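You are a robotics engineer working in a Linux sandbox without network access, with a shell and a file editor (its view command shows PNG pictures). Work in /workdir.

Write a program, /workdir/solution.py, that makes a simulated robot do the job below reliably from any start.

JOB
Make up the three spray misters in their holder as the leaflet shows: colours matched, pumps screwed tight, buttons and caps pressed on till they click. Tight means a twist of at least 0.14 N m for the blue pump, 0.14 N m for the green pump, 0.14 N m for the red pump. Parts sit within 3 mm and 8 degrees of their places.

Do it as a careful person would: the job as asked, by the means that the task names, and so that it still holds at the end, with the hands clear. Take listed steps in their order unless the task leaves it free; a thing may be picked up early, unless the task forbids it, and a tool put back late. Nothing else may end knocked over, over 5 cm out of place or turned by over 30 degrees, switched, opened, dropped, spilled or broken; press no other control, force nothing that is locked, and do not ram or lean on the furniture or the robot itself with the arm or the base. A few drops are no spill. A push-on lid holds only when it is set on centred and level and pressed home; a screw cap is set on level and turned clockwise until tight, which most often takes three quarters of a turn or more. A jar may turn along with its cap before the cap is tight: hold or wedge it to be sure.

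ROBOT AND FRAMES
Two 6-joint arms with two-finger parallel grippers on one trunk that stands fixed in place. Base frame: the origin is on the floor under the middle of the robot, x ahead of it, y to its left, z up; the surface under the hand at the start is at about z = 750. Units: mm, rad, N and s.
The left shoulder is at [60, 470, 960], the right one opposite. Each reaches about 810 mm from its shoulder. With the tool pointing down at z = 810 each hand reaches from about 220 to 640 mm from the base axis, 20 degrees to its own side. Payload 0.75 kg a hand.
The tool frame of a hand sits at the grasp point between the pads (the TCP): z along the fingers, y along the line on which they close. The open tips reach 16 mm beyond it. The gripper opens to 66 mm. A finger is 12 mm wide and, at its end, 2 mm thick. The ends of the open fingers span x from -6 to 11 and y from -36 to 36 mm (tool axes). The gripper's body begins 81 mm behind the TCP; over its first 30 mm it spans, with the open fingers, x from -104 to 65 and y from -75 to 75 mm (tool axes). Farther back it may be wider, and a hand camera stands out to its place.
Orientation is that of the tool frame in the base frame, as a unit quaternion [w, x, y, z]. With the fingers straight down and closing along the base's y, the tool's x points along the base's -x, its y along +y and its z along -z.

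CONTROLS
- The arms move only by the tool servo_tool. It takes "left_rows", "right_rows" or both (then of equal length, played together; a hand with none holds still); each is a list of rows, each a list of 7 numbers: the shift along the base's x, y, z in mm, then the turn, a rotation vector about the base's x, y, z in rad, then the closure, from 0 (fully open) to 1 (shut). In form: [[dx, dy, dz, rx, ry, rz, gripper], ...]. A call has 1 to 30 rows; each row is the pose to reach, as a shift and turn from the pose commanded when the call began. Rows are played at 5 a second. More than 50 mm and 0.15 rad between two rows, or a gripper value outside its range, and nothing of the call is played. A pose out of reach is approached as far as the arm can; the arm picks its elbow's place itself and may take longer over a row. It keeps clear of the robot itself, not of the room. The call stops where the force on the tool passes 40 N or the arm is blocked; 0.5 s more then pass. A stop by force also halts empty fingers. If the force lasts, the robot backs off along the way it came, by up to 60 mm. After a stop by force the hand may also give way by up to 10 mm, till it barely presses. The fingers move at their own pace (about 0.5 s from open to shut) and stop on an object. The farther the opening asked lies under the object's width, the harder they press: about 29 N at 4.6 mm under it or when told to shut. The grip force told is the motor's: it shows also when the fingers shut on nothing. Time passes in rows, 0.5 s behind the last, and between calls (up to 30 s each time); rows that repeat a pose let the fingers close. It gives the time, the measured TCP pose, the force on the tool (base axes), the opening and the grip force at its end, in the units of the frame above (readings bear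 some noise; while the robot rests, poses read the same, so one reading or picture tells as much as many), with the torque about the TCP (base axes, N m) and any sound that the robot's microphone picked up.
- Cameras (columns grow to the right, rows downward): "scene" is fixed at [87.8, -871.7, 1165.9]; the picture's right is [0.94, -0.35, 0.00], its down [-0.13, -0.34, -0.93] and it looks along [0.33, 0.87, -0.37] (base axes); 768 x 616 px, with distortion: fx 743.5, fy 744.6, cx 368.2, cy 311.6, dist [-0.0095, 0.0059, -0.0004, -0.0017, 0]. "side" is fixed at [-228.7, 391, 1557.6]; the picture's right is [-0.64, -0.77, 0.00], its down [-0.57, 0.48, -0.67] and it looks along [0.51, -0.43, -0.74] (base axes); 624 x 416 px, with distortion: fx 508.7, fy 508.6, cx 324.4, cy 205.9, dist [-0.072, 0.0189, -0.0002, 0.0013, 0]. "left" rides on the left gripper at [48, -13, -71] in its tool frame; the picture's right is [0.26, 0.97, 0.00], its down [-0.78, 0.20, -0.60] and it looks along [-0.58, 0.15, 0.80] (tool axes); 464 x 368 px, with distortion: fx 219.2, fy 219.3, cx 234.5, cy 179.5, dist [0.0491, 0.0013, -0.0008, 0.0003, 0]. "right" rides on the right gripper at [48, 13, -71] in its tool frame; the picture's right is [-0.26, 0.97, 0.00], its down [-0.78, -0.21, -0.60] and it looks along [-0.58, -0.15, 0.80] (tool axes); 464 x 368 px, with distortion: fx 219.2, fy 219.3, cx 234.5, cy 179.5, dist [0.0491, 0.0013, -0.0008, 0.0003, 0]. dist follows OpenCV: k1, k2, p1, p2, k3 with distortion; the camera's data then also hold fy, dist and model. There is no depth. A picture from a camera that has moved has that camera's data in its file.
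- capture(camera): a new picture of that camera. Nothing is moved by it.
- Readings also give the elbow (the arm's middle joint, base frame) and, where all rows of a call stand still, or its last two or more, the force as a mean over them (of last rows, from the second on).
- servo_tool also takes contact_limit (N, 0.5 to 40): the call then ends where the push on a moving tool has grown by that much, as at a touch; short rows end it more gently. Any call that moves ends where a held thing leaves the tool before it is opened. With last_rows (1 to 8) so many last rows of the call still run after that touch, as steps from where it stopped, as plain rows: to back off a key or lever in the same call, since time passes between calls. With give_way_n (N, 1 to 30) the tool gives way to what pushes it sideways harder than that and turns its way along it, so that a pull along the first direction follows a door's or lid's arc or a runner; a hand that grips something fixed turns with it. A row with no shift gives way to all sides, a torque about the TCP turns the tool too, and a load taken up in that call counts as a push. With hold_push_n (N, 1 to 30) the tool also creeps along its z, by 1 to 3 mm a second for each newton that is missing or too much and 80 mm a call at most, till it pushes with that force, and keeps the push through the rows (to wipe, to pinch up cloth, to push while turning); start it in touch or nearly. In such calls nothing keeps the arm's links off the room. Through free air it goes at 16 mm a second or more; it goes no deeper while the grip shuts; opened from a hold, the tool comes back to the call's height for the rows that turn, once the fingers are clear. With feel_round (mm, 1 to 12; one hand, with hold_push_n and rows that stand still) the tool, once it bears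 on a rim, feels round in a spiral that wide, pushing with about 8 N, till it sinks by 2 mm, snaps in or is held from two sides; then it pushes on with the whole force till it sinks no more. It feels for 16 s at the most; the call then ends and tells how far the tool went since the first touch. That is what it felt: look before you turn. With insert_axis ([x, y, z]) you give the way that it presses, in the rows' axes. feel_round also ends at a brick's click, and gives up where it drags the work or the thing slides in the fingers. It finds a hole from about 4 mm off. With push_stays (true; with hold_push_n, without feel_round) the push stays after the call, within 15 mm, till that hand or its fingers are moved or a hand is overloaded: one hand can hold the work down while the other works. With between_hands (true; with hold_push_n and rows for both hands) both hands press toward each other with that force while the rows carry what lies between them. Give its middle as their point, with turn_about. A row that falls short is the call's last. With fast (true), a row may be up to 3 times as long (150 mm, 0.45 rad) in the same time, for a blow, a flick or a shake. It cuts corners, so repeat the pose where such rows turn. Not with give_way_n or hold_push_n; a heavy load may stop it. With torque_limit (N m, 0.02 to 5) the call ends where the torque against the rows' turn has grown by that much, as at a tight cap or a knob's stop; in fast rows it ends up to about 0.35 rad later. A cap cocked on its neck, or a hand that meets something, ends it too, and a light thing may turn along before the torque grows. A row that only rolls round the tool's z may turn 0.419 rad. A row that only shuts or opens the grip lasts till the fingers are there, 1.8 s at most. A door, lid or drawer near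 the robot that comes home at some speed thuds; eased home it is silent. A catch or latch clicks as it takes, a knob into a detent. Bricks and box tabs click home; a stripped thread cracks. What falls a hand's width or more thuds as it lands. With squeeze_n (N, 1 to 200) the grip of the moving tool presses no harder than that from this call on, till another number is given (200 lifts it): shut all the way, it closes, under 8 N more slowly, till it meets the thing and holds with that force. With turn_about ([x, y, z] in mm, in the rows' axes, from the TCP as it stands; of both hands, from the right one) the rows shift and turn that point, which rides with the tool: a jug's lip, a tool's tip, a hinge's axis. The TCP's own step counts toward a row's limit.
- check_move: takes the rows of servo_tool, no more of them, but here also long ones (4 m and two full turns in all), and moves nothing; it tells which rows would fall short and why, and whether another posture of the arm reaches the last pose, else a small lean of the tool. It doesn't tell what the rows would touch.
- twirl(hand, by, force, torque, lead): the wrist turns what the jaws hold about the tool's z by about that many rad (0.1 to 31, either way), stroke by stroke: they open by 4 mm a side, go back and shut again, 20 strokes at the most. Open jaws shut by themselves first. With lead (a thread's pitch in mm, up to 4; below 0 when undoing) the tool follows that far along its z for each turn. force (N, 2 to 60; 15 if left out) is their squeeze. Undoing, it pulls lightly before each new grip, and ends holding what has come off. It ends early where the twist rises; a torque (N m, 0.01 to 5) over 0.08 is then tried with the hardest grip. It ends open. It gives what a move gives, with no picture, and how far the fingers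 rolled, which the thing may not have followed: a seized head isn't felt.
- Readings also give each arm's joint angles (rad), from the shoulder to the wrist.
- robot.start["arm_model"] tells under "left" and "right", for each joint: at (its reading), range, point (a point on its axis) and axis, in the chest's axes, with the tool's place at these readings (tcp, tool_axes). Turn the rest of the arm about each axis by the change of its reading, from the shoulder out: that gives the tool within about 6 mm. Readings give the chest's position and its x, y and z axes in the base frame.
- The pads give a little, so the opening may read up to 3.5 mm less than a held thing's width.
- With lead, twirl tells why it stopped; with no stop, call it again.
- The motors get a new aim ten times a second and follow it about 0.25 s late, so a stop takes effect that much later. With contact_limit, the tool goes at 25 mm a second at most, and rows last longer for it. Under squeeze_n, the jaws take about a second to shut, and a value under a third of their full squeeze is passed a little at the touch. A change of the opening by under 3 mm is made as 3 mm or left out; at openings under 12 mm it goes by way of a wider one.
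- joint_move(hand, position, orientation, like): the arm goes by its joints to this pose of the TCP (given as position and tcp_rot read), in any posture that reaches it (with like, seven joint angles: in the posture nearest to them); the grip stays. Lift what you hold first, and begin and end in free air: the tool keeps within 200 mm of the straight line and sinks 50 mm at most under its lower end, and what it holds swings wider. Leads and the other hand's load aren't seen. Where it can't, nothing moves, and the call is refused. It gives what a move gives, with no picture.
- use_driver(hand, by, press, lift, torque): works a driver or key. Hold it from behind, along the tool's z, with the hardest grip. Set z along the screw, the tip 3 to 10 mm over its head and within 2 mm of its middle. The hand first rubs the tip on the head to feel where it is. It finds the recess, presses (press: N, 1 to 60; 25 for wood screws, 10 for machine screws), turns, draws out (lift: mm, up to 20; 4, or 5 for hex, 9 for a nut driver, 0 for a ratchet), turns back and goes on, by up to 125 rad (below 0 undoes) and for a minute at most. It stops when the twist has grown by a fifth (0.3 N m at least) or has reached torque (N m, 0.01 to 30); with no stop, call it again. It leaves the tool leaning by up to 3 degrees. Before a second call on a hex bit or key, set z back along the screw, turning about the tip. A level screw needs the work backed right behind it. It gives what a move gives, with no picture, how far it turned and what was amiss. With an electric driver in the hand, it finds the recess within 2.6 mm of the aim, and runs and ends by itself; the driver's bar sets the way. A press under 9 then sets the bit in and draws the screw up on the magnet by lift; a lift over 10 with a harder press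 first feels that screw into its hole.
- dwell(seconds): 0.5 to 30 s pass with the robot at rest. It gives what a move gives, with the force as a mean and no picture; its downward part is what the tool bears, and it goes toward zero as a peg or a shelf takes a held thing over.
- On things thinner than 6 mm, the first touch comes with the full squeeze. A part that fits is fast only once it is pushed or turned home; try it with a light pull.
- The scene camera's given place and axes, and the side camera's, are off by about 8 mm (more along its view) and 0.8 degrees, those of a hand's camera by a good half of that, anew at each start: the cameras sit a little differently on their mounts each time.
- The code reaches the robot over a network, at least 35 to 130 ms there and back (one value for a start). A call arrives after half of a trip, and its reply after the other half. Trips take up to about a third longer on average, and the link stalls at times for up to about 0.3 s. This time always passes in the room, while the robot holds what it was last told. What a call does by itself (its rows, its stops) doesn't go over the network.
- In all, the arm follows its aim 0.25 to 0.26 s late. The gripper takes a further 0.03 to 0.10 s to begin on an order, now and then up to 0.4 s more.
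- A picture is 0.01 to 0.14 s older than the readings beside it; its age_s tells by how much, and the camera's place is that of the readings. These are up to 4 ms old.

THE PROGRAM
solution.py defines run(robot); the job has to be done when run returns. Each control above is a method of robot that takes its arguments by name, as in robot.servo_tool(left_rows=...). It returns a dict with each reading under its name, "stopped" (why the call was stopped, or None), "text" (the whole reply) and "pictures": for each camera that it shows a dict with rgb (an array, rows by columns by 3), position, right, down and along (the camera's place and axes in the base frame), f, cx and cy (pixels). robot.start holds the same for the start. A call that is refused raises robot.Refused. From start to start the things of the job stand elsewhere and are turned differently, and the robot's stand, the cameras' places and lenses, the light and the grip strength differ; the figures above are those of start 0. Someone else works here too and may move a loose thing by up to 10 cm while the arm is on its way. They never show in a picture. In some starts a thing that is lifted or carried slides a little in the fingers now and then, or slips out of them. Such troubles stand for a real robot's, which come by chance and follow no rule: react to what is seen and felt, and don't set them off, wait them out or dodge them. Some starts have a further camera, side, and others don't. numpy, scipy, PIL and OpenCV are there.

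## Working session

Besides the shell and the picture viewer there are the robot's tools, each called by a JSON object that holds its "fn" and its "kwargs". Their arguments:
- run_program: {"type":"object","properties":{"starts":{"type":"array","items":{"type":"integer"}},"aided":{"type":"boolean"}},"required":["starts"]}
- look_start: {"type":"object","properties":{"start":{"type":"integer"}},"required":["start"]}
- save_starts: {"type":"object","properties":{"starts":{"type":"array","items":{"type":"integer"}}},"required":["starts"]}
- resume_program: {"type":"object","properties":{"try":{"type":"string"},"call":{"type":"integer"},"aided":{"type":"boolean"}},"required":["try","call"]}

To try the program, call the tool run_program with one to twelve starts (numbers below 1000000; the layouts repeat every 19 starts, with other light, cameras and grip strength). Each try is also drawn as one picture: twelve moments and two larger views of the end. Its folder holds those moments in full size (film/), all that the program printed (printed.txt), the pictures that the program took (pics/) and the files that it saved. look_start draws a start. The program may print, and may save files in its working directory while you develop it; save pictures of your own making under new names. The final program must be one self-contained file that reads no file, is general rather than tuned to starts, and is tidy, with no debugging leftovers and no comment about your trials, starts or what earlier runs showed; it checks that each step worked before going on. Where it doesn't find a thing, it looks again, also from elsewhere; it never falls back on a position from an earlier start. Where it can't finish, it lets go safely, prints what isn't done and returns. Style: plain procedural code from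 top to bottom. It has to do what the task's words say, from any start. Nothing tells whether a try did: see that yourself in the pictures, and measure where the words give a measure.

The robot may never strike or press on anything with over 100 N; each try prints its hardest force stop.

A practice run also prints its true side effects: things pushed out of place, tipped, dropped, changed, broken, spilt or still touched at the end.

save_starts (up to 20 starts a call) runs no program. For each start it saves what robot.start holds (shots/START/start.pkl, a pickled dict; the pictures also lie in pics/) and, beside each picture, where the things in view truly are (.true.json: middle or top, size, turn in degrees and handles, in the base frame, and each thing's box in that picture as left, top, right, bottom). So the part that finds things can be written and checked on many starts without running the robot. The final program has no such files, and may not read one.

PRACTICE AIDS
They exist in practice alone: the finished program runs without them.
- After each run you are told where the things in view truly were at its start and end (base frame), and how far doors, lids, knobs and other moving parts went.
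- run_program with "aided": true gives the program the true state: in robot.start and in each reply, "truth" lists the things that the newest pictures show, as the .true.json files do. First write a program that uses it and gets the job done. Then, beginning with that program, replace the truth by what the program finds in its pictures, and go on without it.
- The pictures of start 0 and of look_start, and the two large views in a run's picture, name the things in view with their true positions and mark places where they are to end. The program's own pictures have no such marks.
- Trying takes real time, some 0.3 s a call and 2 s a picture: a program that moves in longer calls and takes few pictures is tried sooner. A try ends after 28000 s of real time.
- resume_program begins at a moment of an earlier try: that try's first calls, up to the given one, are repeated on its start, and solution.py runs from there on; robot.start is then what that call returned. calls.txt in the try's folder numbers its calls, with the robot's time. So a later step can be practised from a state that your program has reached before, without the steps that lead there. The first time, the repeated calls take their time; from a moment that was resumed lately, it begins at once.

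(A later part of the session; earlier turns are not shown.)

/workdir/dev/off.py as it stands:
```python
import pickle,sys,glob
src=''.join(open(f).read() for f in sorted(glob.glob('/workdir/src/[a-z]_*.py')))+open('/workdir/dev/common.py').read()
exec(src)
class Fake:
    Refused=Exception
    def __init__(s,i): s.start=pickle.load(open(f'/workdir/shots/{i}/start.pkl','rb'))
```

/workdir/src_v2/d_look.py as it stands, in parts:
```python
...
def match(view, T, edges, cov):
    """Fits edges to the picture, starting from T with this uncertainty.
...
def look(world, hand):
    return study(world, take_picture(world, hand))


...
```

View /workdir/start0/pics/000_scene.png

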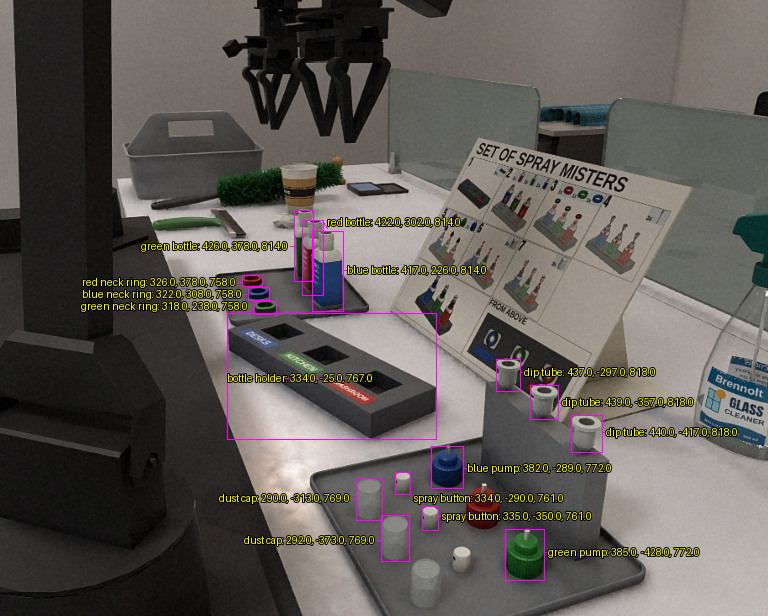

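```bash
cd /workdir && ls runs | tail -15; grep -v -e " look " -e CHECKP -e "  step" runs/017_start15/log.txt | cut -c1-220 | head -120; cat runs/018*/log.txt | grep -v " look " | cut -c1-200 | head -90
```

```text
015_start10
015_start13
015_start8
016_start10
017_start1
017_start12
017_start14
017_start15
017_start19
017_start2
017_start27
017_start3
017_start32
017_start7
018_start19
[11] FOUND hol[416,95]4/0 pumR[439,-237]6/0 pumG[440,-308]8/0 pumB[439,-165]6/0 tub[496,-297]4/0 but[390,-166]3/0 but[390,-227]3/0 but[390,-288]4/0 cap[346,-310]3/0 cap[345,-188]3/0 cap[346,-249]3/0 tub[495,-236]2/0 tub[
[22] FOUND hol[415,96]12/0 pumR[441,-236]8/0 pumG[442,-308]8/0 pumB[440,-165]8/0 tub[498,-296]4/0 but[392,-175]4/0 but[392,-227]3/0 but[393,-288]4/0 cap[348,-311]3/0 cap[347,-189]5/0 cap[348,-250]3/0 tub[497,-235]4/0 tub
[22] DRAG left [414.9  96.5 130.5] [324.9  46.5 124.8] 11 11 [453.3  23.8] [-3.  37.8 36. ]
[38] DRAGGING 25.1 [414.8  96.4 130.6] to [404.9  96.5 130.5] [-7.2  8.3  3.2] ([407.0, 94.0, 767.0], 131.0, 0, [750.0, 784.0])
[43] HOLDER [409.8  99.5 130.4] ([402.0, 98.0, 767.0], 130.0, 0, [750.0, 784.0])
[43] DRAG left [409.8  99.5 130.4] [319.8  49.5 124.6] 10 10 [439.8  24.6] [-3.  37.8 36. ]
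[62] DRAGGING 25.1 [409.7 100.  130.4] to [379.8  99.5 130.4] [-2.8  4.6  5.1] ([402.0, 98.0, 767.0], 130.0, 0, [750.0, 784.0])
[67] HOLDER [389.  104.5 130.8] ([382.0, 103.0, 767.0], 131.0, 0, [750.0, 784.0])
[67] DRAG left [389.  104.5 130.8] [319.   54.5 125.1] 8 8 [393.4  26.9] [-3.  37.8 36. ]
[86] DRAGGING 25.1 [389.  105.  130.8] to [379.  104.5 130.8] [-2.9  3.4  0.1] ([382.0, 103.0, 767.0], 131.0, 0, [750.0, 784.0])
[91] HOLDER [382.9 106.6 131. ] ([376.0, 105.0, 767.0], 131.0, 0, [750.0, 784.0])
[91] DRAG left [382.9 106.6 131. ] [322.9  46.6 125.3] 8 8 [379.1  23. ] [-3.  37.8 36. ]
[110] DRAGGING 25.1 [382.9 106.9 131. ] to [372.9 106.6 131. ] [-0.7 -0.3  2. ] ([376.0, 105.0, 767.0], 131.0, 0, [750.0, 784.0])
[115] HOLDER [378.2 108.8 130.7] ([371.0, 107.0, 767.0], 130.0, 0, [750.0, 784.0])
[115] DRAG left [378.2 108.8 130.7] [328.2  38.8 130.7] 8 8 [367.5  18.6] [-3.  37.8 36. ]
[124] SETBACK holder it has been moved
[126] DRAG left [378.3 109.2 130.7] [318.3  49.2 125. ] 7 7 [367.1  23.9] [-3.  37.8 36. ]
[128] DRAG left [365.7  46.8 130. ] [315.7  46.8 124.3] 7 7 [202.7  22.6] [-3.  37.8 36. ]
[146] DRAGGING 25.1 [365.8  46.7 130.1] to [335.7  56.8 124.3] [-2.6  5.   4.1] ([358.0, 44.0, 767.0], 130.0, 0, [750.0, 784.0])
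[151] HOLDER [346.3  60.  126.4] ([339.0, 58.0, 767.0], 126.0, 0, [750.0, 784.0])
[151] plan botB 2 left [309.9  10. ]
[166] gap 20.5
[195] LOWERED botB -0.5 [ 6.6 -9.2  5.2]
[199] TRUTH blue bottle [391. -26. 846.] 1 -> [394. -26. 822.] 0
[199] SEATED botB 0.5 0.8 ([394.0, -26.0, 822.0], -56.0, 0, [762.0, 882.0])
[199] plan botG 1 left [0.5 0. ]
[214] gap 20.8
[239] LOWERED botG 0.4 [ 1.5 -3.5  1.4]
[242] TRUTH green bottle [334.  56. 846.] 1 -> [335.  56. 822.] 0
[242] SEATED botG 0.7 0.5 ([335.0, 56.0, 822.0], 126.0, 0, [762.0, 882.0])
[242] plan botR 0 left [-10.3   0. ]
[258] gap 20.2
[283] LOWERED botR 0.2 [0.4 1.1 1.7]
[286] TRUTH red bottle [275. 135. 847.] 1 -> [276. 136. 822.] 0
[286] SEATED botR 0.7 0.6 ([276.0, 136.0, 822.0], -55.0, 0, [762.0, 882.0])
[286] plan rinB 2 left [-14.3  10. ]
[301] gap 33.5
[335] LOWERED rinB 0.4 [ 3.  -4.4 10.6]
[339] SEATED rinB 0.3 1.9 ([394.0, -27.0, 860.0], -133.0, 0, [856.0, 865.0])
[339] plan rinG 1 left [-25.6   0. ]
[354] gap 34.3
[374] LOWERED rinG 20.8 [ 1.9 -1.8 11.4]
[379] TRUTH green neck ring [336.  54. 885.] 1 -> [336.  55. 903.] 20
[400] LOWERED rinG 19.6 [ 0.2 -2.   9.7]
[425] LOWERED rinG 19.2 [-1.1  2.7  9.1]
[453] LOWERED rinG 20.1 [-0.9  0.8 11.3]
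[458] TRUTH green neck ring [336.  55. 886.] 8 -> [337.  55. 904.] 23
[475] LOWERED rinG 21.4 [0.  0.8 8.3]
[480] SETBACK green ring it does not go onto its seat
[498] LOWERED rinG 20.1 [ 2.4 -2.2  9. ]
[521] LOWERED rinG 20.2 [-1.   1.3  9.9]
[544] LOWERED rinG 19.8 [ 2.1 -4.6 10. ]
[567] LOWERED rinG 21.7 [ 1.3 -2.5  8.7]
[592] LOWERED rinG 21.1 [ 0.8 -1.1 14.1]
[597] SETBACK green ring it does not go onto its seat
[616] LOWERED rinG 20.5 [ 1.  -2.9 11.4]
[640] LOWERED rinG 20.2 [-2.7  4.   9.8]
[662] LOWERED rinG 21.7 [ 0.7 -1.   9.4]
[686] LOWERED rinG 20.6 [-0.1 -0.9 10.2]
[710] LOWERED rinG 19.1 [ 1.4 -1.2 11.7]
[715] SETBACK green ring it does not go onto its seat
[733] LOWERED rinG 19.1 [ 0.8 -1.8  8.9]
[755] LOWERED rinG 18.4 [ 0.7 -1.4  8.9]
[779] LOWERED rinG 18.1 [-0.2  2.   8.4]
[814] LOWERED rinG 1.2 [ 1.1 -0.6  9.2]
[819] SEATED rinG 0.4 1.7 ([336.0, 55.0, 860.0], -132.0, 0, [856.0, 865.0])
[819] plan rinR 0 left [-1.4  0. ]
[835] gap 34.3
[861] LOWERED rinR 0.8 [-0.2 -0.6  3.5]
[864] SEATED rinR 0.3 1.3 ([276.0, 135.0, 860.0], -144.0, 0, [856.0, 865.0])
[864] plan tub 0 right [49.2 30. ]
[879] gap 21.9
[911] LOWERED tub 7.3 [0.9 3.5 1.4]
[914] TRUTH dip tube [274. 138. 942.] 1 -> [276. 135. 827.] 0
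[914] SEATED tub 0.1 0.2 ([276.0, 135.0, 827.0], -75.0, 0, [770.0, 885.0])
[914] plan tub 1 right [43.3 20. ]
[929] gap 21.9
[974] LOWERED tub 8.3 [3.9 6.3 8.9]
[980] TRUTH dip tube [334.  52. 938.] 1 -> [337.  55. 827.] 0
[980] SEATED tub 0.1 1.2 ([337.0, 55.0, 827.0], -64.0, 0, [770.0, 885.0])
[980] plan tub 2 right [21.6 10. ]
[994] gap 20.5
[1029] LOWERED tub 7.5 [1.5 3.1 1.8]
[1032] TRUTH dip tube [396. -28. 938.] 2 -> [394. -27. 827.] 0
[1032] SEATED tub 0.0 0.4 ([394.0, -27.0, 827.0], -53.0, 0, [770.0, 885.0])
[1032] plan pumR 0 right [376.4  20. ]
[1049] gap 27.8
[1065] LOWERED pumR 15.5 [2.3 8.6 9.5]
[1086] LOWERED pumR 7.3 [1.9 6.5 8.8]
[1090] SEATED pumR 0.6 5.2 ([431.0, -166.0, 772.0], -89.0, 0, [754.0, 791.0])
[1109] TWIRL left t: 1093.3 fingers rolled: 4.992 strokes: 3 [  0.3   0.2 109. ] [ 1.9 -2.3  0.4] resync [ 0.4  0.5 -5.  -1.3  0.8  0.6] miss [-1.6 -0.5  0.1  0.5  0.3  0.1] 0
[1124] TWIRL left t: 1139.5 fingers rolled: 4.992 strokes: 3 [  0.2   0.2 106.8] [-4.5 -2.   1. ] resync [ 0.6 -2.4 -0.6 -1.  -0.1  0.2] miss [ 0.2  1.  -0.7  0.8  0.4  0.2] 0
[1136] STOPPED twirl the twist at the wrist rose to the torque asked for | t: 1187.5 fingers rolled: 3.124 strokes: 4 stopped: the twist at the wrist rose to the torque asked for
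[1139] TWIRL left t: 1187.5 fingers rolled: 3.124 strokes: 4 stopped: the twist at the wrist rose to the torque asked for [  0.1   0.2 105.2] [ 0.3  0.7 -1.5] resync [ 0.4  0.2  0.5  0.  -0.1  0.3] miss [-1.   1.5 -2.4  
[1150] STOPPED twirl the twist at the wrist rose to the torque asked for | t: 1213.4 fingers rolled: 0.768 strokes: 2 stopped: the twist at the wrist rose to the torque asked for
[1153] TWIRL left t: 1213.4 fingers rolled: 0.768 strokes: 2 stopped: the twist at the wrist rose to the torque asked for [  0.    0.2 105.4] [ 1.4  1.4 -0.5] resync [ 0.6  1.  -0.3  0.1  0.   0.4] miss [-2.   1.2 -3.1  
[1153] plan pumG 1 right [23. 10.]
[1170] gap 28.1
[1199] LOWERED pumG 5.9 [1.1 8.2 8.1]
[1203] SEATED pumG 0.6 5.3 ([336.0, 55.0, 892.0], -45.0, 0, [874.0, 911.0])
[1221] TWIRL left t: 1319.4 fingers rolled: 4.992 strokes: 3 [ -0.6  -0.3 108.6] [-3.6 -1.5  4.6] resync [ 2.4  0.7 -5.  -0.7  0.2  0.5] miss [ 2.7 -0.5  3.5 -0.  -0.3  0.3] 0
[1236] TWIRL left t: 1367.7 fingers rolled: 4.992 strokes: 5 [ -0.5  -0.3 105.9] [-0.4 -0.6 -0. ] resync [ 0.4  0.3  0.6 -0.2 -0.1  0.2] miss [-1.6  1.2  0.7  0.3  0.3 -0.2] 0
[1248] STOPPED twirl the twist at the wrist rose to the torque asked for | t: 1407.6 fingers rolled: 3.107 strokes: 4 stopped: the twist at the wrist rose to the torque asked for
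[1251] TWIRL left t: 1407.6 fingers rolled: 3.107 strokes: 4 stopped: the twist at the wrist rose to the torque asked for [ -0.4  -0.4 104.7] [-0.1 -0.5 -0.5] resync [-0.7 -1.1 -2.  -0.5  0.2 -0.1] miss [-0.8 -2.7 -0.4  
[1266] STOPPED twirl the twist at the wrist rose to the torque asked for | t: 1439.7 fingers rolled: 0.628 strokes: 2 stopped: the twist at the wrist rose to the torque asked for
[1269] TWIRL left t: 1439.7 fingers rolled: 0.628 strokes: 2 stopped: the twist at the wrist rose to the torque asked for [ -0.3  -0.4 104.7] [ 0.2  1.5 -3. ] resync [-0.   0.2  0.1 -0.  -0.1  0.4] miss [-0.7  0.2 -1.9  
[1269] plan pumB 2 right [353.7   0. ]
[1282] gap 28.1
[1305] LOWERED pumB 14.1 [-0.3 -2.1 11.1]
[1329] LOWERED pumB 6.0 [3.8 6.1 9.3]
[1333] SEATED pumB 0.8 5.5 ([394.0, -27.0, 892.0], -34.0, 0, [874.0, 911.0])
[1351] TWIRL right t: 1563.4 fingers rolled: 4.992 strokes: 6 [  0.5   0.5 109.4] [-0.4 -2.  -3.5] resync [ -0.2  -2.6 -14.8  -0.4   0.    0.3] miss [ -0.2  -5.6 -28.2  -3.    0.9  -0. ] 0
[1353] STOPPED twirl the arm has no room for the strokes | t: 1610.7 fingers rolled: 3.944 strokes: 6 stopped: the arm has no room for the strokes
[1356] TWIRL right t: 1610.7 fingers rolled: 3.944 strokes: 6 stopped: the arm has no room for the strokes [  0.5   0.4 108.3] [-5.6 -1.3 -4.2] resync [ 1.   2.  16.9  0.3  0.1  1.1] miss [ 3.5 -5.2 -2.3 -0.9 -1.1 -0.1] 
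[1369] STOPPED twirl the arm has no room for the strokes | t: 1665.5 fingers rolled: 3.124 strokes: 5 stopped: the arm has no room for the strokes
[1372] TWIRL right t: 1665.5 fingers rolled: 3.124 strokes: 5 stopped: the arm has no room for the strokes [  0.5   0.5 106.7] [-6.5 -2.4 -9.4] resync [ 0.  -1.6 -0.6  0.1  0.  -0. ] miss [  3.6  -6.  -11.3  -1.4  -0.4  
[1384] STOPPED twirl the twist at the wrist rose to the torque asked for | t: 1696.6 fingers rolled: 0.855 strokes: 2 stopped: the twist at the wrist rose to the torque asked for
[1387] TWIRL right t: 1696.6 fingers rolled: 0.855 strokes: 2 stopped: the twist at the wrist rose to the torque asked for [  0.5   0.5 106.2] [-3.9 -2.9 -1.2] resync [ 0.8  1.   5.   0.3 -0.2 -0.2] miss [ 4.4 -7.  -9.5 
[1400] STOPPED twirl the twist at the wrist rose to the torque asked for | t: 1724.8 fingers rolled: 0.209 strokes: 2 stopped: the twist at the wrist rose to the torque asked for
[1403] TWIRL right t: 1724.8 fingers rolled: 0.209 strokes: 2 stopped: the twist at the wrist rose to the torque asked for [  0.4   0.5 106.1] [-1.8 -1.9 -4.5] resync [ 1.9  0.3 -0.6  0.2 -0.3 -0.3] miss [ 4.2 -3.6 -7.  
[675] plan pumG 1 right [6.6 0. ]
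[691] gap 28.2
[707] LOWERED pumG 12.7 [ 2.9  5.2 10.2]
[735]    step [-1.4 -0.7 -4.8] drop 0.8 went 0.0 behind 9.2 F [2.5 4.6 8.9]
[735] LOWERED pumG 4.8 [2.5 4.6 8.9]
[739] SEATED pumG 0.7 6.1 ([338.0, -23.0, 892.0], -42.0, 0, [874.0, 911.0])
[754] AT [-0.2  0.7  0.4 -0.4  0.2 -0.3] [ 10.1   6.8  10.9   0.2  13.7 -18.4] [-16.   1.   0.]
[756] ROLLED [-0.  -0.1  0.1  0.1 -0.2  9.3] 28.6 [2.7 3.  7. ] [-27.   1.   7.]
[757] ROLLED [-0.1 -0.2  0.4  0.1 -0.5 18.8] 28.6 [2.4 2.8 6.5] [-22.  -7.   3.]
[758] ROLLED [-0.  -0.3  0.5 -0.1 -0.6 28.4] 28.6 [0.9 2.5 5.5] [-37.  18.   4.]
[759] ROLLED [ 0.1 -0.2  0.4 -0.3 -0.5 38. ] 28.6 [-0.9 -4.7  2.1] [-37.  21.   5.]
[760] OPEN [ 0.1 -0.2  0.4 -0.3 -0.5 38.1] [ 1.7  1.5 -1.5] [-8.  5.  4.]
[765] PUMP [  0.5  -0.2 109.8] ([339.0, -22.0, 890.0], 101.0, 0, [872.0, 909.0]) ([334.0, -25.0, 767.0], -71.0, 0, [750.0, 784.0])
[770] AT [ 0.7  0.5  0.3 -0.8  0.2 -0.2] [ 10.1   6.8  10.8   0.2  13.8 -18.5] [-15.   5.  -2.]
[772] ROLLED [-0.1 -0.1  0.2  0.2 -0.2  9.3] 28.6 [ 1.7  0.5 -0.6] [8. 1. 5.]
[773] ROLLED [-0.  -0.3  0.5  0.1 -0.5 18.9] 28.2 [ 1.   1.8 -2.1] [ 19. -14.   4.]
[774] ROLLED [ 0.  -0.3  0.6 -0.  -0.6 28.5] 28.2 [ 3.6  5.5 -0.1] [-15.   7.  -1.]
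[775] ROLLED [ 0.1 -0.3  0.5 -0.2 -0.5 38.1] 28.2 [-1.6 -2.9 -0.9] [16. -8. -1.]
[776] OPEN [ 0.1 -0.3  0.4 -0.2 -0.5 38.1] [-0.5  0.3  2.3] [ 4. -5.  5.]
[781] PUMP [  0.4  -0.2 108.2] ([339.0, -23.0, 888.0], -116.0, 0, [870.0, 907.0]) ([334.0, -25.0, 767.0], -71.0, 0, [750.0, 784.0])
[789] AT [ 0.5  0.3  0.5 -0.6  0.3  0.4] [ 10.1   6.8  11.    0.2  13.6 -18.6] [-10.   3.   6.]
[791] ROLLED [-0.1 -0.1  0.1  0.2 -0.2  9.3] 27.5 [4.7 6.  4.4] [-23.   7.   5.]
[792] ROLLED [-0.1 -0.2  0.4  0.1 -0.5 18.9] 27.5 [2.2 4.5 4.2] [-23.  16.   1.]
[793] ROLLED [ 0.  -0.3  0.5 -0.1 -0.6 28.5] 27.5 [1.9 3.4 2.8] [-15.  13.   4.]
[794] ROLLED [ 0.1 -0.3  0.4 -0.2 -0.4 38.1] 27.5 [0.9 0.9 1.8] [-20.  19.   1.]
[795] OPEN [ 0.1 -0.3  0.4 -0.2 -0.5 38.1] [ 0.  -0.8  0. ] [-12.   3.   2.]
[800] PUMP [  0.4  -0.1 106.4] ([338.0, -23.0, 887.0], 27.0, 0, [868.0, 905.0]) ([334.0, -25.0, 767.0], -71.0, 0, [750.0, 784.0])
[803] AT [-2.6 -0.6 -0.3 -1.1  0.8  0.4] [ 10.1   6.8  11.1   0.2  13.7 -18.6] [-15.   3.  -3.]
[805] ROLLED [-0.  -0.1  0.2  0.1 -0.3  9.2] 28.2 [3.7 5.8 0.4] [17. -9. 16.]
[806] STOPPED servo_tool stopped in row 6 (right hand): the torque grew by the amount asked; the commanded pose is now the measured one | t: 1004.7 stopped in row 6 (right hand): the torque grew by th
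[806] STOP [-0.1 -0.1  0.3  0.1 -0.4 13.2] 27.9 [3.7 4.5 2.9] [-25.  10.   0.]
[807] ([338.0, -26.0, 887.0], -44.0, 1, [868.0, 906.0]) ([334.0, -25.0, 767.0], -71.0, 0, [750.0, 784.0])
[808] HELD [-0.  -0.3  0.6  0.  -0.9 13.2] 27.5 [3.  7.4 1.2] [-28.  36.  -2.]
[809] OPEN [-0.1 -0.3  0.6  0.1 -0.9 13.2] [ 2.   4.1 -0.4] [-13.   7.  -3.]
[813] PUMP [  0.6  -0.3 105.8] ([339.0, -23.0, 886.0], -43.0, 0, [868.0, 905.0]) ([334.0, -25.0, 767.0], -71.0, 0, [750.0, 784.0])
[824] AT [-0.3 -0.4  0.3  0.1  0.1  0.3] [ 10.1   6.7  11.3   0.3  13.3 -18.6] [-8.  6.  2.]
[826] STOPPED servo_tool stopped in row 3 (right hand): the torque grew by the amount asked; the commanded pose is now the measured one | t: 1024.6 stopped in row 3 (right hand): the torque grew by th
[826] STOP [-0.   0.  -0.   0.   0.   0.4] 28.2 [-0.3 -2.  -0.5] [16. -9. -4.]
[827] ([339.0, -23.0, 886.0], -40.0, 0, [868.0, 905.0]) ([334.0, -25.0, 767.0], -71.0, 0, [750.0, 784.0])
[828] HELD [ 0.  -0.   0.1 -0.1 -0.1  0.4] 28.2 [1.5 3.6 8.9] [-26.  26.  -5.]
[829] MORE [ 0.5 -0.6  1.3 -1.4 -2.   6.6] 28.2 [1.7 4.1 8.6] [-29.  19.   4.]
[830] MORE [ 0.6 -0.6  1.3 -1.6 -2.   9.2] 28.2 [-0.1 -1.5  5.4] [4. 9. 6.]
[831] MORE [ 0.8 -0.6  1.3 -1.9 -2.  11.7] 28.2 [-1.2 -2.   5.3] [ 4.  7. 11.]
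[832] MORE [ 0.8 -1.   2.  -2.2 -2.7 13.6] 28.2 [ 0.8  2.5 10.6] [-36.  18.  17.]
[833] MORE [ 0.9 -1.1  2.1 -2.3 -2.4 16.1] 28.2 [-1.2 -2.9  5.1] [ 0. -6. 32.]
[834] MORE [ 0.9 -0.8  1.7 -2.2 -1.9 18.6] 28.2 [-2.7 -5.3  1.7] [  9. -11.  29.]
[835] MORE [ 0.9 -1.   2.1 -2.6 -2.6 22.8] 27.9 [1.8 4.5 8.7] [-22.  16.  21.]
[836] MORE [ 1.  -1.   2.1 -2.6 -2.4 25.8] 27.9 [-2.2 -3.   2.6] [ 10. -11.  24.]
[837] ([339.0, -23.0, 886.0], -45.0, 0, [867.0, 905.0]) ([334.0, -25.0, 767.0], -71.0, 0, [750.0, 784.0])
[838] OPEN [ 0.1 -0.1  0.2 -0.3 -0.2  2.9] [ 0.3 -0.4 -1.8] [  8. -11.  -2.]
[842] RAW [0, 0] None t: 1044.9 0.0 6.274290744893536
[843] RAW [10, 20, 30, 20, 10, 0] None t: 1046.1 right hand out of reach, approached as far as the arm can: row 2 (row 2: the arm is stretched; short by 5.0 mm and 0.0 rad) 14.997124754497184 2.912104
[844] RAW [0, 0] None t: 1047.0 15.277854235161216 2.810798614453544
[845] RAW [20, 40, 60, 40, 20, 0] None t: 1047.8 right hand out of reach, approached as far as the arm can: row 1 (row 1: the arm is stretched; short by 19.0 mm and 0.0 rad) 15.33940903800597 2.810168
[846] RAW [0, 0] None t: 1048.8 15.400963840850759 2.809539288573362
[847] RAW [-20, -40] None t: 1049.8 -21.119084261985584 8.689353955480206
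[848] RAW [20, 40] None t: 1050.8 15.181789163031516 2.927592892833432
[849] RAW [20, 40, 60] None t: 1051.6 right hand out of reach, approached as far as the arm can: row 1 (row 1: the arm is stretched; short by 19.0 mm and 0.0 rad) 15.979677936821234 2.785048997475797
[850] RAW [-20, -40, -60] None t: 1052.8 -41.334425279134415 10.333199717169615
[851] RAW [30, 60, 90, 120, 90, 60, 30, 0] None t: 1054.2 right hand out of reach, approached as far as the arm can: row 3 (row 3: the arm is stretched; short by 30.0 mm and 0.0 rad) 16.41802729245969
[852] RAW [-30, -60] None t: 1055.3 -42.88076108597881 10.449480648991258
```

```bash
cd /workdir && python - <<'E'
import re,glob,numpy as np
np.set_printoptions(precision=1,suppress=True,linewidth=200)
for f in sorted(glob.glob('runs/017_start*/log.txt')):
    cur=None;seq=[]
    out=[]
    def flush():
        if cur and len(seq)>2:
            a=np.array(seq); d=np.abs(np.diff(a[:,1:],axis=0)); k=d[:,:3].max(1).argmax()
            if cur[:3] in('but','cap') or d[:,:3].max()>1.2: out.append(f"  {cur} n={len(a)} first {a[0,1:]} last {a[-1,1:]} jump@{int(a[k+1,0])} {(a[k+1]-a[k])[1:]} {low}")
    low=[]
    for l in open(f):
        m=re.match(r'\[(\d+)\] plan (\w+)',l)
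        if m: flush(); cur=m.group(2); seq=[]; low=[]
        m=re.match(r'\[(\d+)\] look.*held p=\[(.*?)\] ax=\[(.*?)\]',l)
        if m: seq.append([int(m.group(1))]+[float(x) for x in m.group(2).split()+m.group(3).split()])
        m=re.match(r'\[(\d+)\] LOWERED \w+ (\S+)',l)
        if m and len(low)<6: low.append(float(m.group(2)))
    flush()
    print(f); print('\n'.join(out[:14]))
E
ls runs/017_start19 | grep -v '^o' | head -40; python - <<'E'
import pickle,numpy as np
s=pickle.load(open('/workdir/shots/0/start.pkl','rb'))
m=s['arm_model']['right']
for k in m: print(k,np.round(m[k],3).tolist())
E
```

```text
runs/017_start1/log.txt
  botB n=9 first [  1.6   0.   10.3 -18.5   0. ] last [  0.1  -0.6  13.  -20.    0.3] jump@133 [-1.3 -1.   2.5 -0.7  0.3] [19.0, 0.4]
  rinR n=14 first [ 3.   0.   8.8 -1.1 -0.6] last [ 3.3 -0.1 10.7 -3.2  0.5] jump@594 [ 0.   0.   2.5 -1.2  0.9] [24.2, 24.3, 1.5]
  but n=6 first [  3.6   0.3   9.3 -19.6   0.2] last [  3.8   0.3   9.  -19.5  -0.1] jump@1137 [ 0.   0.  -0.1  0.  -0.1] [0.9]
  but n=54 first [ 1.6  0.4  8.4 -0.9  0.2] last [7.  1.8 4.6 3.2 3.1] jump@1207 [0.5 0.1 1.6 1.1 0.3] [9.1, 10.5, 10.9, 11.0, 5.1, 26.1]
runs/017_start12/log.txt

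runs/017_start14/log.txt
  rinG n=10 first [  2.3  -0.1   8.9 -11.6   0.1] last [  2.2  -0.4   9.6 -15.2  -1.5] jump@580 [-0.4  0.1  1.7 -1.6 -0.9] [23.6, 1.6]
  pumB n=10 first [ 0.2 -0.1  9.1  0.5 -1.1] last [ 0.5  0.4 11.9 -2.2 -0.8] jump@961 [ 0.3  0.4  2.7 -1.7  0.7] [14.0, 5.9]
runs/017_start15/log.txt
  but n=35 first [  3.7   0.    9.7 -28.1  -0. ] last [  1.7   0.5   7.2 -34.8   0.9] jump@1463 [-4.9 -0.3 -6.1 -2.8 -0.7] [9.4, 16.5, 7.9, 8.8, 14.8, 17.5]
  but n=10 first [  2.1   0.2   7.3 -10.7   0.1] last [  2.4   0.3   6.8 -10.7   0.3] jump@1666 [ 0.2  0.1 -0.3 -0.1  0. ] [8.3, 1.8]
  but n=14 first [ 3.   0.5  8.9 -1.2  0.1] last [ 3.6  0.5  8.4 -0.5 -0.4] jump@1729 [ 0.1  0.1 -0.2 -0.3  0.1] [8.5, 8.7, 2.0]
  cap n=12 first [  3.4   0.4   7.5 -27.1   0.3] last [  4.7   0.5   4.5 -24.4  -0.4] jump@1845 [ 1.1  0.4 -2.9  2.8  0.2] [9.2, 4.7]
  cap n=7 first [  2.8   0.    8.  -10.4  -0.3] last [  3.    0.2   7.7 -10.3  -0.1] jump@1885 [ 0.   0.1 -0.1  0.1  0.1] [2.4]
  cap n=7 first [ 5.3 -0.2  8.8 -0.9  0.2] last [ 5.3  0.1  8.6 -1.2  0.7] jump@1947 [ 0.   0.1 -0.1 -0.2  0.1] [2.0]
runs/017_start19/log.txt
  but n=18 first [ 3.2  0.   9.9 -9.5  0. ] last [ 3.2  0.3  9.6 -9.9  0.5] jump@1058 [ 0.   0.1 -0.1  0.   0. ] [8.2, 8.1, 8.1, 1.4]
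  but n=6 first [ 1.5 -0.   9.1 -0.3 -0.1] last [ 1.9  0.3  7.9 -1.1 -0.2] jump@1119 [ 0.1  0.2 -0.6 -0.5  0.1] [1.6]
  but n=6 first [ 2.3  0.3  9.2 -0.5 -0.1] last [ 2.6  0.5  8.8 -0.8 -0.1] jump@1160 [ 0.1  0.1 -0.3 -0.3  0. ] [2.0]
  cap n=6 first [  2.7   0.    8.2 -10.1   0.4] last [ 2.8 -0.   8.2 -9.9 -0.1] jump@1204 [-0.1  0.   0.1  0.  -0.1] [2.0]
  cap n=7 first [ 2.5 -0.2  9.6 -0.5  0.2] last [ 2.7  0.1 10.5 -0.5  0.3] jump@1255 [0.1 0.2 0.3 0.  0. ] [0.9]
  cap n=7 first [ 3.5 -0.1  8.3 -0.8  0.2] last [ 3.6  0.2  7.8 -1.2  0.4] jump@1302 [ 0.1  0.2 -0.2  0.   0.1] [1.6]
runs/017_start2/log.txt

runs/017_start27/log.txt

runs/017_start3/log.txt
  botB n=5 first [ 3.4  0.   8.  -0.1  0. ] last [ 1.3 -0.8 10.4 -0.5  0. ] jump@147 [-1.7 -0.9  1.4 -0.3 -0.1] [0.3]
  botG n=5 first [3.  0.  9.2 0.7 0. ] last [ 1.8 -0.6 11.   0.5  0.2] jump@240 [-1.  -0.6  1.5 -0.1  0.1] [-0.3]
  rinG n=6 first [  2.    0.    8.7 -10.7   0. ] last [  2.6  -0.1   6.3 -11.1   1.5] jump@631 [ 0.4 -0.1 -2.   0.1  0.9] [1.1]
runs/017_start32/log.txt
  but n=84 first [  3.5   0.    9.7 -28.6   0. ] last [ -3.3  -0.4   4.7 -41.4  -0.4] jump@3594 [-4.3  0.1 -2.7 -9.3  0. ] [8.0, 2.8, 5.2, 9.0, 4.4, 18.4]
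runs/017_start7/log.txt
  rinG n=10 first [  2.4  -0.1   7.5 -12.1  -0. ] last [  2.5  -0.2   8.  -14.4   0.1] jump@555 [-0.5  0.1  1.3 -1.6 -0.1] [24.1, 1.3]
calls.txt
ck_bottle0.pkl
ck_bottle1.pkl
ck_bottle2.pkl
ck_button0.pkl
ck_button1.pkl
ck_button2.pkl
ck_cap0.pkl
ck_cap1.pkl
ck_cap2.pkl
ck_pump0.pkl
ck_pump1.pkl
ck_pump2.pkl
ck_ring0.pkl
ck_ring1.pkl
ck_ring2.pkl
ck_survey.pkl
ck_tube0.pkl
ck_tube1.pkl
ck_tube2.pkl
film
film.png
log.txt
pics
printed.txt
solution.py
survey_left.pkl
survey_right.pkl
at [0.883, 0.163, 0.0, 1.264, 0.0, 1.729, 0.878]
range [[-3.054, 3.054], [-1.815, 1.222], [0.0, 0.0], [0.035, 3.107], [-3.054, 3.054], [-1.833, 2.199], [-3.054, 3.054]]
point [[60.0, -470.0, -48.0], [60.0, -470.0, 0.0], [60.0, -470.0, 0.0], [128.2, -386.9, 286.3], [253.8, -233.9, 314.9], [316.6, -157.4, 329.2], [315.6, -158.5, 224.4]]
axis [[0.0, 0.0, 1.0], [-0.773, 0.634, 0.0], [0.0, 0.0, 0.0], [-0.773, 0.634, 0.0], [0.628, 0.765, 0.143], [-0.773, 0.634, 0.0], [-0.01, -0.011, -1.0]]Traceback (most recent call last):
  File "<stdin>", line 4, in <module>
    return _wrapfunc(a, 'round', decimals=decimals, out=out)
    return _wrapit(obj, method, *args, **kwds)
    result = getattr(arr, method)(*args, **kwds)
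numpy._core._exceptions._UFuncOutputCastingError: Cannot cast ufunc 'multiply' output from dtype('float64') to dtype('bool') with casting rule 'same_kind'
```

```bash
cd /workdir && cat dev/replay.py dev/t_cal.py dev/t_cal2.py; ls runs/017_start19/pics | head -8; ls runs/017_start19/pics | wc -l; head -c 1200 runs/017_start19/calls.txt; grep -h -e "SEATED but" -e "SEATED cap" runs/017*/log.txt
```

```text
exec(open('/workdir/dev/off.py').read())
import json, os
def pics_of(run):
    fs = [f for f in glob.glob(run + '/pics/*.png') if not os.path.basename(f).startswith('000')]
    caps = [int(l.split()[0]) for l in open(run + '/calls.txt') if l.split()[3].startswith('capture')]
    fs.sort(key=lambda f: int(os.path.basename(f).split('_')[0]))
    assert len(fs) == len(caps), (len(fs), len(caps))
    return dict(zip(caps, fs))
def view_of(w, f, gap=None):
    hand = w.hands['right' in os.path.basename(f)]
    j = json.load(open(f[:-4] + '.json'))
    cam = pose(j['position'], Rotation.from_matrix(np.transpose([j['right'], j['down'], j['along']])).as_matrix())
    l = hand.lens
    nominal = inv(hand.tool) @ pose(l['position'], Rotation.from_matrix(np.transpose([l['right'], l['down'], l['along']])).as_matrix())
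    T = cam @ inv(nominal)
    q = joints_for(hand, T, -.2)
    if q is None: q = joints_for(hand, within_reach(hand, T), -.2)
    q = solve_joints(hand, T, q if q is not None else hand.q, chain)
    if q is None: return None
    hand.q = q
    if gap: hand.gap = gap
    rgb = cv2.imread(f)[..., ::-1].copy()
    return Record(hand=hand, rgb=rgb, image=channels(rgb), blind=blind_spots(hand))
def checkpoints(run):
    return sorted(((pickle.load(open(f, 'rb'))[1], f) for f in glob.glob(run + '/ck_*.pkl')))
exec(open('/workdir/dev/replay.py').read())
from collections import defaultdict
KIND = dict(bot='bottle', rin='ring', tub='tube', pum='pump', but='button', cap='cap')
def labels(kind, e):
    """(name, direction) of the shape parameters that move this edge point"""
    out = e[6:9]
    if kind == 'holder':
        if e[9] < 3: return [('label ' + ('x' if abs(out[0]) > .5 else 'y'), out), ('label dy', np.array([0, 1., 0])), ('label z', UP)]
        if abs(e[0]) > 150 or abs(e[1]) > 49: return [('rim ' + ('x' if abs(out[0]) > .5 else 'y'), -out), ('rim z', UP)]
        return [('pocket ' + ('x' if abs(out[0]) > .5 else 'y'), -out)]
    if kind == 'bottle' and e[9] < 3:
        if abs(e[5]) > .5: return [('sleeve x', np.array([np.sign(e[0]), 0, 0])), ('sleeve y', np.array([0, np.sign(e[1]), 0])), ('sleeve corner', np.array([-np.sign(e[0]), -np.sign(e[1]), 0]) + out)]
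        n = np.array([np.sign(e[0]), 0, 0]) if abs(e[4]) > .5 else np.array([0, np.sign(e[1]), 0])
        return [('sleeve top' if e[2] > 40 else 'sleeve foot', UP), ('sleeve x' if n[0] else 'sleeve y', n)]
    rad = unit(e[:3] * [1, 1, 0]); r = np.hypot(*e[:2])
    if abs(e[5]) > .5: return [(f'{kind} side r{r:.0f}', rad)]
    n = f'{kind} ({r:.1f},{e[2]:.1f})'
    return [(n + ' r', rad), (n + ' z', UP)]
def shots(run):
    pics = pics_of(run); cks = checkpoints(run); bad = False; plan = None; stage = 0
    for l in open(run + '/log.txt'):
        m = re.match(r'\[(\d+)\] (\w+) (.*)', l)
        if not m: continue
        n, what, rest = int(m[1]), m[2], m[3]
        if what == 'CHECKPOINT': ck, bad, stage, plan = f'{run}/ck_{rest}.pkl', False, 0, None
        if what in ('DRAG', 'SETBACK'): bad = True
        if what == 'plan':
            if plan: bad = True
            plan = rest.split()
        if what == 'LOWERED': stage = 1
        if what == 'SEATED': stage = 2
        if what != 'look' or bad or not plan or n not in pics or plan[0].startswith('bot'): continue
        held = re.search(r'gap ([\d.]+) held p=\[(.*)\] ax=\[(.*)\]', rest)
        if stage and held: bad = True; continue
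        yield n, pics[n], ck, KIND[plan[0][:3]], plan[0][3:], int(plan[1]), held, stage
def collect(run):
    names = {}; N0 = 140; H = np.zeros((N0, N0)); g = np.zeros(N0); cnt = defaultdict(int); used = 0
    for n, f, ck, kind, col, seat, held, stage in shots(run):
        w = pickle.load(open(ck, 'rb'))[0]
        h = w.hands['right' in os.path.basename(f)]
        v = view_of(w, f, float(held[1]) if held else GRIP_WIDTH[kind] + 16)
        if v is None: continue
        near = w.fitted['bottle', seat]
        if np.linalg.norm(place_of(near)[:2, 3] - apply(place_of(h), PAD)[:2]) > 20 or not held and not stage: continue
        part = next((t for t in w.things if t.kind == kind and t.parent is None and nm(t)[3:] == col), None) or new_thing(w, kind, 'RGB'.index(col) if col else None, np.eye(4), ON_TRAY)
        w.things = [t for t in w.things if t is part or root_of(t) is w.holder]
        if held:
            p = np.array(held[2].split(), float); ax = np.radians(np.array(held[3].split(), float)); ax = np.r_[ax, -np.sqrt(1 - ax @ ax)]
            R = np.c_[unit(np.cross([0, 1., 0], ax)), np.zeros(3), ax]; R[:, 1] = np.cross(R[:, 2], R[:, 0])
            part.parent, part.T = h, pose(p - ax * GRIP_HEIGHT[kind], R)
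        else:
            if kind == 'pump': continue
            part.parent, part.T = near, pose(SEAT[kind] * UP)
        near.T[2, 3] = 12.
        cam = camera_of(h); ts = [w.holder, near] + [t for t in w.things if t.parent is near] + [part] * bool(held)
        slack = dict(ring=[.7, .7, .02, .002, .002, 1e-4], tube=[.7, .7, .02, .002, .002, 1e-4], pump=[.1, .1, .1, .002, .002, 1e-4], button=[.15, .15, .1, .004, .004, 1e-4], cap=[.15, .15, .1, .004, .004, 1e-4])
        prior = np.concatenate([np.r_[[4.] * 3, [.02] * 3], [1, 1, .01, .002, .002, .03]] + [slack[t.kind] if t.parent is near else [2, 2, 2, .05, .05, .05] for t in ts[2:]])
        x = np.zeros(len(prior)); P0 = place_of(near)[:3, 3]; C0 = cam[:3, 3]
        Es = [visible_edges(w, v, t.kind, t.colour, place_of(t), t)[0] for t in ts]
        if len(Es[0]) < 50: continue
        for reach in 4, 3, 2, 2:
            rows, res, wt, lab = [], [], [], []
            for i, (t, E) in enumerate(zip(ts, Es)):
                if len(E) < 3: continue
                T = place_of(t); own = T[:3, 3].copy(); inhand = t.parent is h
                if i > 1: T = nudged(T, x[6 * i:6 * i + 6])
                if i and not inhand: T = nudged(T, carried(T[:3, 3] - P0) @ x[6:12])
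                if not inhand: T = nudged(T, carried(T[:3, 3] - C0) @ x[:6])
                at, nr, gain = in_picture(h.lens, inv(cam) @ T, E); gain = gain @ cam[:3, :3].T
                miss, clear = find_edges(v.image, at, nr, E[:, 9], reach)
                P = apply(T, E[:, :3]); J = np.zeros((len(E), len(x)))
                if not inhand: J[:, :6] = np.c_[gain, np.cross(P - C0, gain)]
                if i and not inhand: J[:, 6:12] = np.c_[gain, np.cross(P - P0, gain)]
                if i > 1: J[:, 6 * i:6 * i + 6] = np.c_[gain, np.cross(P - own, gain)]
                rows.append(J); res.append(miss + J @ x); wt.append(clear * E[:, 10] / (1 + (2 * miss / reach) ** 2) / .5 ** 2)
                if reach == 2: lab += [[(name, gg @ T[:3, :3] @ d) for name, d in labels(t.kind, e)] + [('px ' + ('colour' if e[9] < 3 else 'grey' if e[9] == 3 else 'either'), 1.)] + [(f'seat {t.kind}', gg[2])] * (i > 0 and not inhand) for e, gg in zip(E, gain)]
            J, r, W = np.vstack(rows), np.concatenate(res), np.concatenate(wt)
            N = J.T * W @ J + np.diag(1 / prior ** 2); x = np.linalg.solve(N, J.T * W @ r)
        B = np.zeros((len(r), N0))
        for i, ls in enumerate(lab):
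            for name, d in ls: B[i, names.setdefault(name, len(names))] = d; cnt[name] += W[i] > 1
        K = np.linalg.solve(N, J.T * W @ B)
        H += B.T * W @ B - (B.T * W @ J) @ K; g += B.T * W @ r - K.T @ (J.T * W @ r); used += 1
    return names, H, g, dict(cnt), used
if __name__ == '__main__':
    from multiprocessing import Pool
    with Pool(2) as p: out = p.map(collect, sys.argv[1:])
    pickle.dump((sys.argv[1:], out), open('/tmp/cal.pkl', 'wb'))
import pickle,numpy as np,sys
runs,out=pickle.load(open('/tmp/cal.pkl','rb'))
allnames=sorted({n for o in out for n in o[0]}); idx={n:i for i,n in enumerate(allnames)}
def tot(os):
    H=np.zeros((len(idx),)*2); g=np.zeros(len(idx)); c=np.zeros(len(idx))
    for names,h,gg,cnt,used in os:
        a=[idx[n] for n in names]; b=list(names.values())
        H[np.ix_(a,a)]+=h[np.ix_(b,b)]; g[a]+=gg[b]; c[a]+=[cnt[n] for n in names]
    return H,g,c
def sd(n):
    for a in sys.argv[1:]:
        if a in n: return .001
    return .15 if n.startswith('px') else .1 if n in('seat bottle',) else .5
P=np.diag([1/sd(n)**2 for n in allnames])
H,g,c=tot(out); C=np.linalg.inv(H/30+P); d=C@g/30
each=[]
for o in out:
    h,gg,_=tot([o]); each.append(np.linalg.solve(h/10+P,gg/10))
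print([ (r[-7:],o[4]) for r,o in zip(runs,out)])
for n,i in idx.items(): print(f'{n:28s} {d[i]:+.2f} +-{C[i,i]**.5:.2f} n={int(c[i]):6d} ', ' '.join(f'{e[i]:+.1f}' for e in each))
000_left.json
000_left.png
000_right.json
000_right.png
000_scene.json
000_scene.png
000_side.json
000_side.png
572
1 2.8 s servo_tool
2 5.2 s servo_tool
3 5.2 s capture
4 7.9 s servo_tool
5 7.9 s capture
6 10.2 s servo_tool
7 10.2 s capture
8 13.0 s servo_tool
9 13.1 s capture
10 15.5 s servo_tool
11 15.6 s capture
12 21.1 s servo_tool
13 24.4 s servo_tool
14 24.4 s capture
15 27.0 s servo_tool
16 27.1 s capture
17 29.3 s servo_tool
18 29.4 s capture
19 32.2 s servo_tool
20 32.3 s capture
21 34.7 s servo_tool
22 34.8 s capture
23 40.7 s servo_tool
24 40.8 s capture
25 41.9 s servo_tool
26 42.8 s servo_tool
27 43.8 s servo_tool
28 43.9 s capture
29 45.0 s servo_tool
30 45.9 s servo_tool
31 46.9 s servo_tool
32 47.9 s servo_tool
33 48.0 s capture
34 49.0 s servo_tool
35 50.0 s servo_tool
36 51.4 s servo_tool
37 51.5 s capture
38 53.4 s servo_tool
39 53.5 s capture
40 58.2 s servo_tool
41 58.2 s capture
42 59.3 s servo_tool
43 59.4 s capture
44 59.6 s capture
45 60.7 s servo_tool
46 61.7 s servo_tool
47 62.7 s servo_tool
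48 63.7 s servo_tool
49 64.7 s servo_tool
50 65.6 s servo_tool
51 66.6 s servo_tool
52 67.6 s servo_tool
53 68.6 s servo_tool
54 70.4 s servo_tool
55 72.2 s servo_tool
56 72.2 s capture
57 77.0 s servo_tool
58 81.2 s servo_tool
59 81.3 s capture
60 82.4 s servo_tool
61 83.4 s serv[1168] SEATED but 1.2 0.6 ([333.0, 82.0, 905.0], -76.0, 0, [898.0, 913.0])
[1645] SEATED but 1.4 0.6 ([277.0, 136.0, 905.0], -59.0, 0, [898.0, 913.0])
[1711] SEATED but 1.3 0.8 ([335.0, 55.0, 905.0], -79.0, 0, [898.0, 913.0])
[1784] SEATED but 1.5 2.0 ([335.0, 55.0, 905.0], -79.0, 0, [898.0, 913.0])
[1865] SEATED cap 0.3 0.5 ([276.0, 136.0, 902.0], -77.0, 0, [887.0, 917.0])
[1923] SEATED cap 0.5 1.7 ([336.0, 56.0, 902.0], -74.0, 0, [887.0, 917.0])
[1978] SEATED cap 0.3 1.7 ([336.0, 56.0, 902.0], -74.0, 0, [887.0, 917.0])
[1101] SEATED but 1.0 -2.4 ([333.0, -290.0, 761.0], -89.0, 0, [754.0, 769.0])
[1141] SEATED but 0.9 -0.9 ([339.0, -22.0, 905.0], -38.0, 0, [898.0, 913.0])
[1180] SEATED but 1.1 3.6 ([372.0, -118.0, 905.0], -81.0, 0, [898.0, 913.0])
[1235] SEATED cap 0.7 0.1 ([306.0, 72.0, 902.0], -76.0, 0, [887.0, 917.0])
[1282] SEATED cap 0.6 -0.2 ([339.0, -22.0, 902.0], -39.0, 0, [887.0, 917.0])
[1332] SEATED cap 0.3 2.7 ([339.0, -22.0, 902.0], -39.0, 0, [887.0, 917.0])
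```

```bash
cd /workdir && awk -F'[][]' '$2>=1030 && $2<=1170' runs/017_start19/log.txt | cut -c1-230
```

```text
[1031] look r [309.7  72.8 938.8] but:0.86 pumB:0.85 botB:0.80 rinB:1.00 gap 12.6 held p=[3.1 0.  9.9] ax=[-9.6  0.1]
[1038] look r [308.9  73.4 928. ] but:0.86 pumB:0.82 botB:0.85 rinB:0.96 gap 12.6 held p=[3.2 0.  9.9] ax=[-9.6  0.1]
[1039] look r [309.   73.5 927.9] but:0.93 pumB:0.82 botB:0.88 rinB:1.00 gap 12.6 held p=[3.2 0.1 9.8] ax=[-9.6  0.2]
[1044]    step [ 0.1 -0.9 -8.2] drop 2.2 went 0.0 behind 9.1 F [2.1 6.9 4.7]
[1045]    step [-0.1 -1.  -8.2] drop 2.2 went 0.1 behind 10.8 F [4.3 9.5 7.5]
[1046]    step [ 0.1 -0.8 -8.1] drop 2.1 went 0.0 behind 12.6 F [4.4 7.7 7.8]
[1047]    step [ 0.  -0.9 -8.1] drop 2.1 went -0.1 behind 14.4 F [3.5 7.3 9.8]
[1047] LOWERED but 8.2 [3.5 7.3 9.8]
[1052] look r [309.3  73.1 945. ] but:0.93 pumB:0.92 botB:0.88 rinB:1.00 gap 12.6 held p=[3.2 0.1 9.8] ax=[-9.7  0.2]
[1055] look r [308.5  72.  936. ] but:0.93 pumB:0.83 botB:0.85 rinB:1.00 gap 12.6 held p=[3.2 0.1 9.8] ax=[-9.7  0.2]
[1058] look r [309.2  73.2 929.7] but:0.93 pumB:0.84 botB:0.88 rinB:1.00 gap 12.6 held p=[3.2 0.2 9.7] ax=[-9.7  0.2]
[1061] look r [309.5  73.8 927.8] but:0.86 pumB:0.89 botB:0.88 rinB:1.00 gap 12.6 held p=[3.2 0.2 9.7] ax=[-9.7  0.3]
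[1063] LOWERED but 8.1 [4.6 8.2 9.9]
[1068] look r [309.5  74.1 944.2] but:0.93 pumB:0.89 botB:0.82 rinB:1.00 gap 12.6 held p=[3.2 0.2 9.7] ax=[-9.8  0.3]
[1070] look r [309.6  74.3 937. ] but:0.93 pumB:0.86 botB:0.82 rinB:1.00 gap 12.6 held p=[3.2 0.2 9.7] ax=[-9.8  0.3]
[1073] look r [309.2  73.7 927.9] but:0.79 pumB:0.82 botB:0.82 rinB:1.00 gap 12.6 held p=[3.2 0.2 9.7] ax=[-9.8  0.4]
[1074] look r [309.2  73.7 927.8] but:0.93 pumB:0.82 botB:0.85 rinB:0.96 gap 12.6 held p=[3.2 0.2 9.7] ax=[-9.8  0.4]
[1078] LOWERED but 8.1 [3.8 7.5 9.1]
[1083] look r [309.5  73.3 944.8] but:0.93 pumB:0.92 botB:0.85 rinB:1.00 gap 12.6 held p=[3.2 0.2 9.7] ax=[-9.9  0.5]
[1085] look r [309.6  73.5 937.1] but:0.79 pumB:0.86 botB:0.88 rinB:1.00 gap 12.6 held p=[3.2 0.2 9.7] ax=[-9.9  0.5]
[1087] look r [308.9  72.1 927.2] but:0.86 pumB:0.93 botB:0.88 rinB:1.00 gap 12.6 held p=[3.2 0.3 9.7] ax=[-9.9  0.5]
[1088] look r [308.9  72.1 927.2] but:0.93 pumB:0.93 botB:0.88 rinB:1.00 gap 12.6 held p=[3.2 0.3 9.6] ax=[-9.9  0.5]
[1097] SOUND ['heard: snap']
[1097] LOWERED but 1.4 [3.8 6.8 7.1]
[1101] look r [307.5  70.9 951.5] but:0.68 pumB:0.83 botB:0.85 rinB:0.96 
[1101] SEATED but 1.0 -2.4 ([333.0, -290.0, 761.0], -89.0, 0, [754.0, 769.0])
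[1101] CHECKPOINT button1
[1101] plan but 1 right [368.1   0. ]
[1103] look r [ 343.1 -348.9  826. ] but:1.00 cap:0.50 cap:0.64 but:0.88 cap:0.72 
[1107] look r [ 340.2 -351.3  799.6] but:1.00 cap:0.81 cap:0.66 but:0.76 cap:0.67 
[1112] look r [ 341.5 -349.9  781.9] but:1.00 cap:0.80 cap:0.94 but:0.76 
[1116] gap 12.9
[1117] look r [ 340.2 -350.   775.4] but:0.64 cap:0.79 cap:0.80 but:0.68 gap 12.9 held p=[ 1.5 -0.   9.1] ax=[-0.3 -0.1]
[1119] look r [ 340.6 -349.8  798.8] but:1.00 cap:0.72 cap:0.80 but:0.85 cap:0.62 gap 12.9 held p=[1.6 0.2 8.5] ax=[-0.8 -0. ]
[1121] look r [345.5 -23.1 944.1] but:1.00 pumG:0.95 botG:0.94 rinG:1.00 hol:0.99 gap 12.9 held p=[1.7 0.2 8.3] ax=[-1.  -0.1]
[1124] look r [343.8 -21.7 936.1] but:1.00 pumG:0.88 botG:0.97 rinG:1.00 hol:0.99 gap 12.9 held p=[1.8 0.2 8.1] ax=[-1.  -0.1]
[1128] look r [342.1 -21.9 928.2] but:1.00 botG:1.00 rinG:1.00 hol:0.99 gap 12.9 held p=[1.9 0.2 8. ] ax=[-1.  -0.2]
[1132] look r [343.5 -21.8 925.4] but:1.00 botG:0.91 rinG:0.91 hol:0.99 gap 12.9 held p=[1.9 0.3 7.9] ax=[-1.1 -0.2]
[1136] LOWERED but 1.6 [1.3 0.2 7.2]
[1137] SOUND ['heard: snap']
[1137] PRESSED 0.6 [ 2.2  3.6 11.2]
[1141] look r [341.5 -24.1 951. ] but:0.94 pumG:0.80 botG:0.91 rinG:1.00 hol:0.96 
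[1141] SEATED but 0.9 -0.9 ([339.0, -22.0, 905.0], -38.0, 0, [898.0, 913.0])
[1141] CHECKPOINT button0
[1141] plan but 0 right [32.9  0. ]
[1143] look r [ 344.  -286.8  826. ] but:1.00 cap:0.74 
[1147] look r [ 340.2 -290.5  800.2] but:1.00 cap:0.69 
[1153] look r [ 341.7 -289.3  780.6] but:0.91 
[1157] gap 13.3
[1158] look r [ 339.2 -289.   775.7] but:1.00 cap:0.69 gap 13.3 held p=[2.3 0.3 9.2] ax=[-0.5 -0.1]
[1160] look r [ 339.4 -289.5  800. ] but:0.93 cap:0.77 gap 13.3 held p=[2.4 0.4 8.9] ax=[-0.8 -0.1]
[1162] look r [ 378.  -119.8  946.6] but:1.00 pumR:0.85 botR:0.97 rinR:1.00 hol:0.96 gap 13.3 held p=[2.5 0.4 8.9] ax=[-0.7 -0.1]
[1165] look r [ 376.8 -116.3  937.9] but:1.00 pumR:0.88 botR:0.94 rinR:1.00 hol:0.96 gap 13.3 held p=[2.5 0.4 8.9] ax=[-0.8 -0.1]
[1169] look r [ 376.2 -117.1  930. ] but:0.85 botR:0.97 rinR:1.00 hol:0.96 gap 12.9 held p=[2.6 0.4 8.8] ax=[-0.8 -0.1]
```

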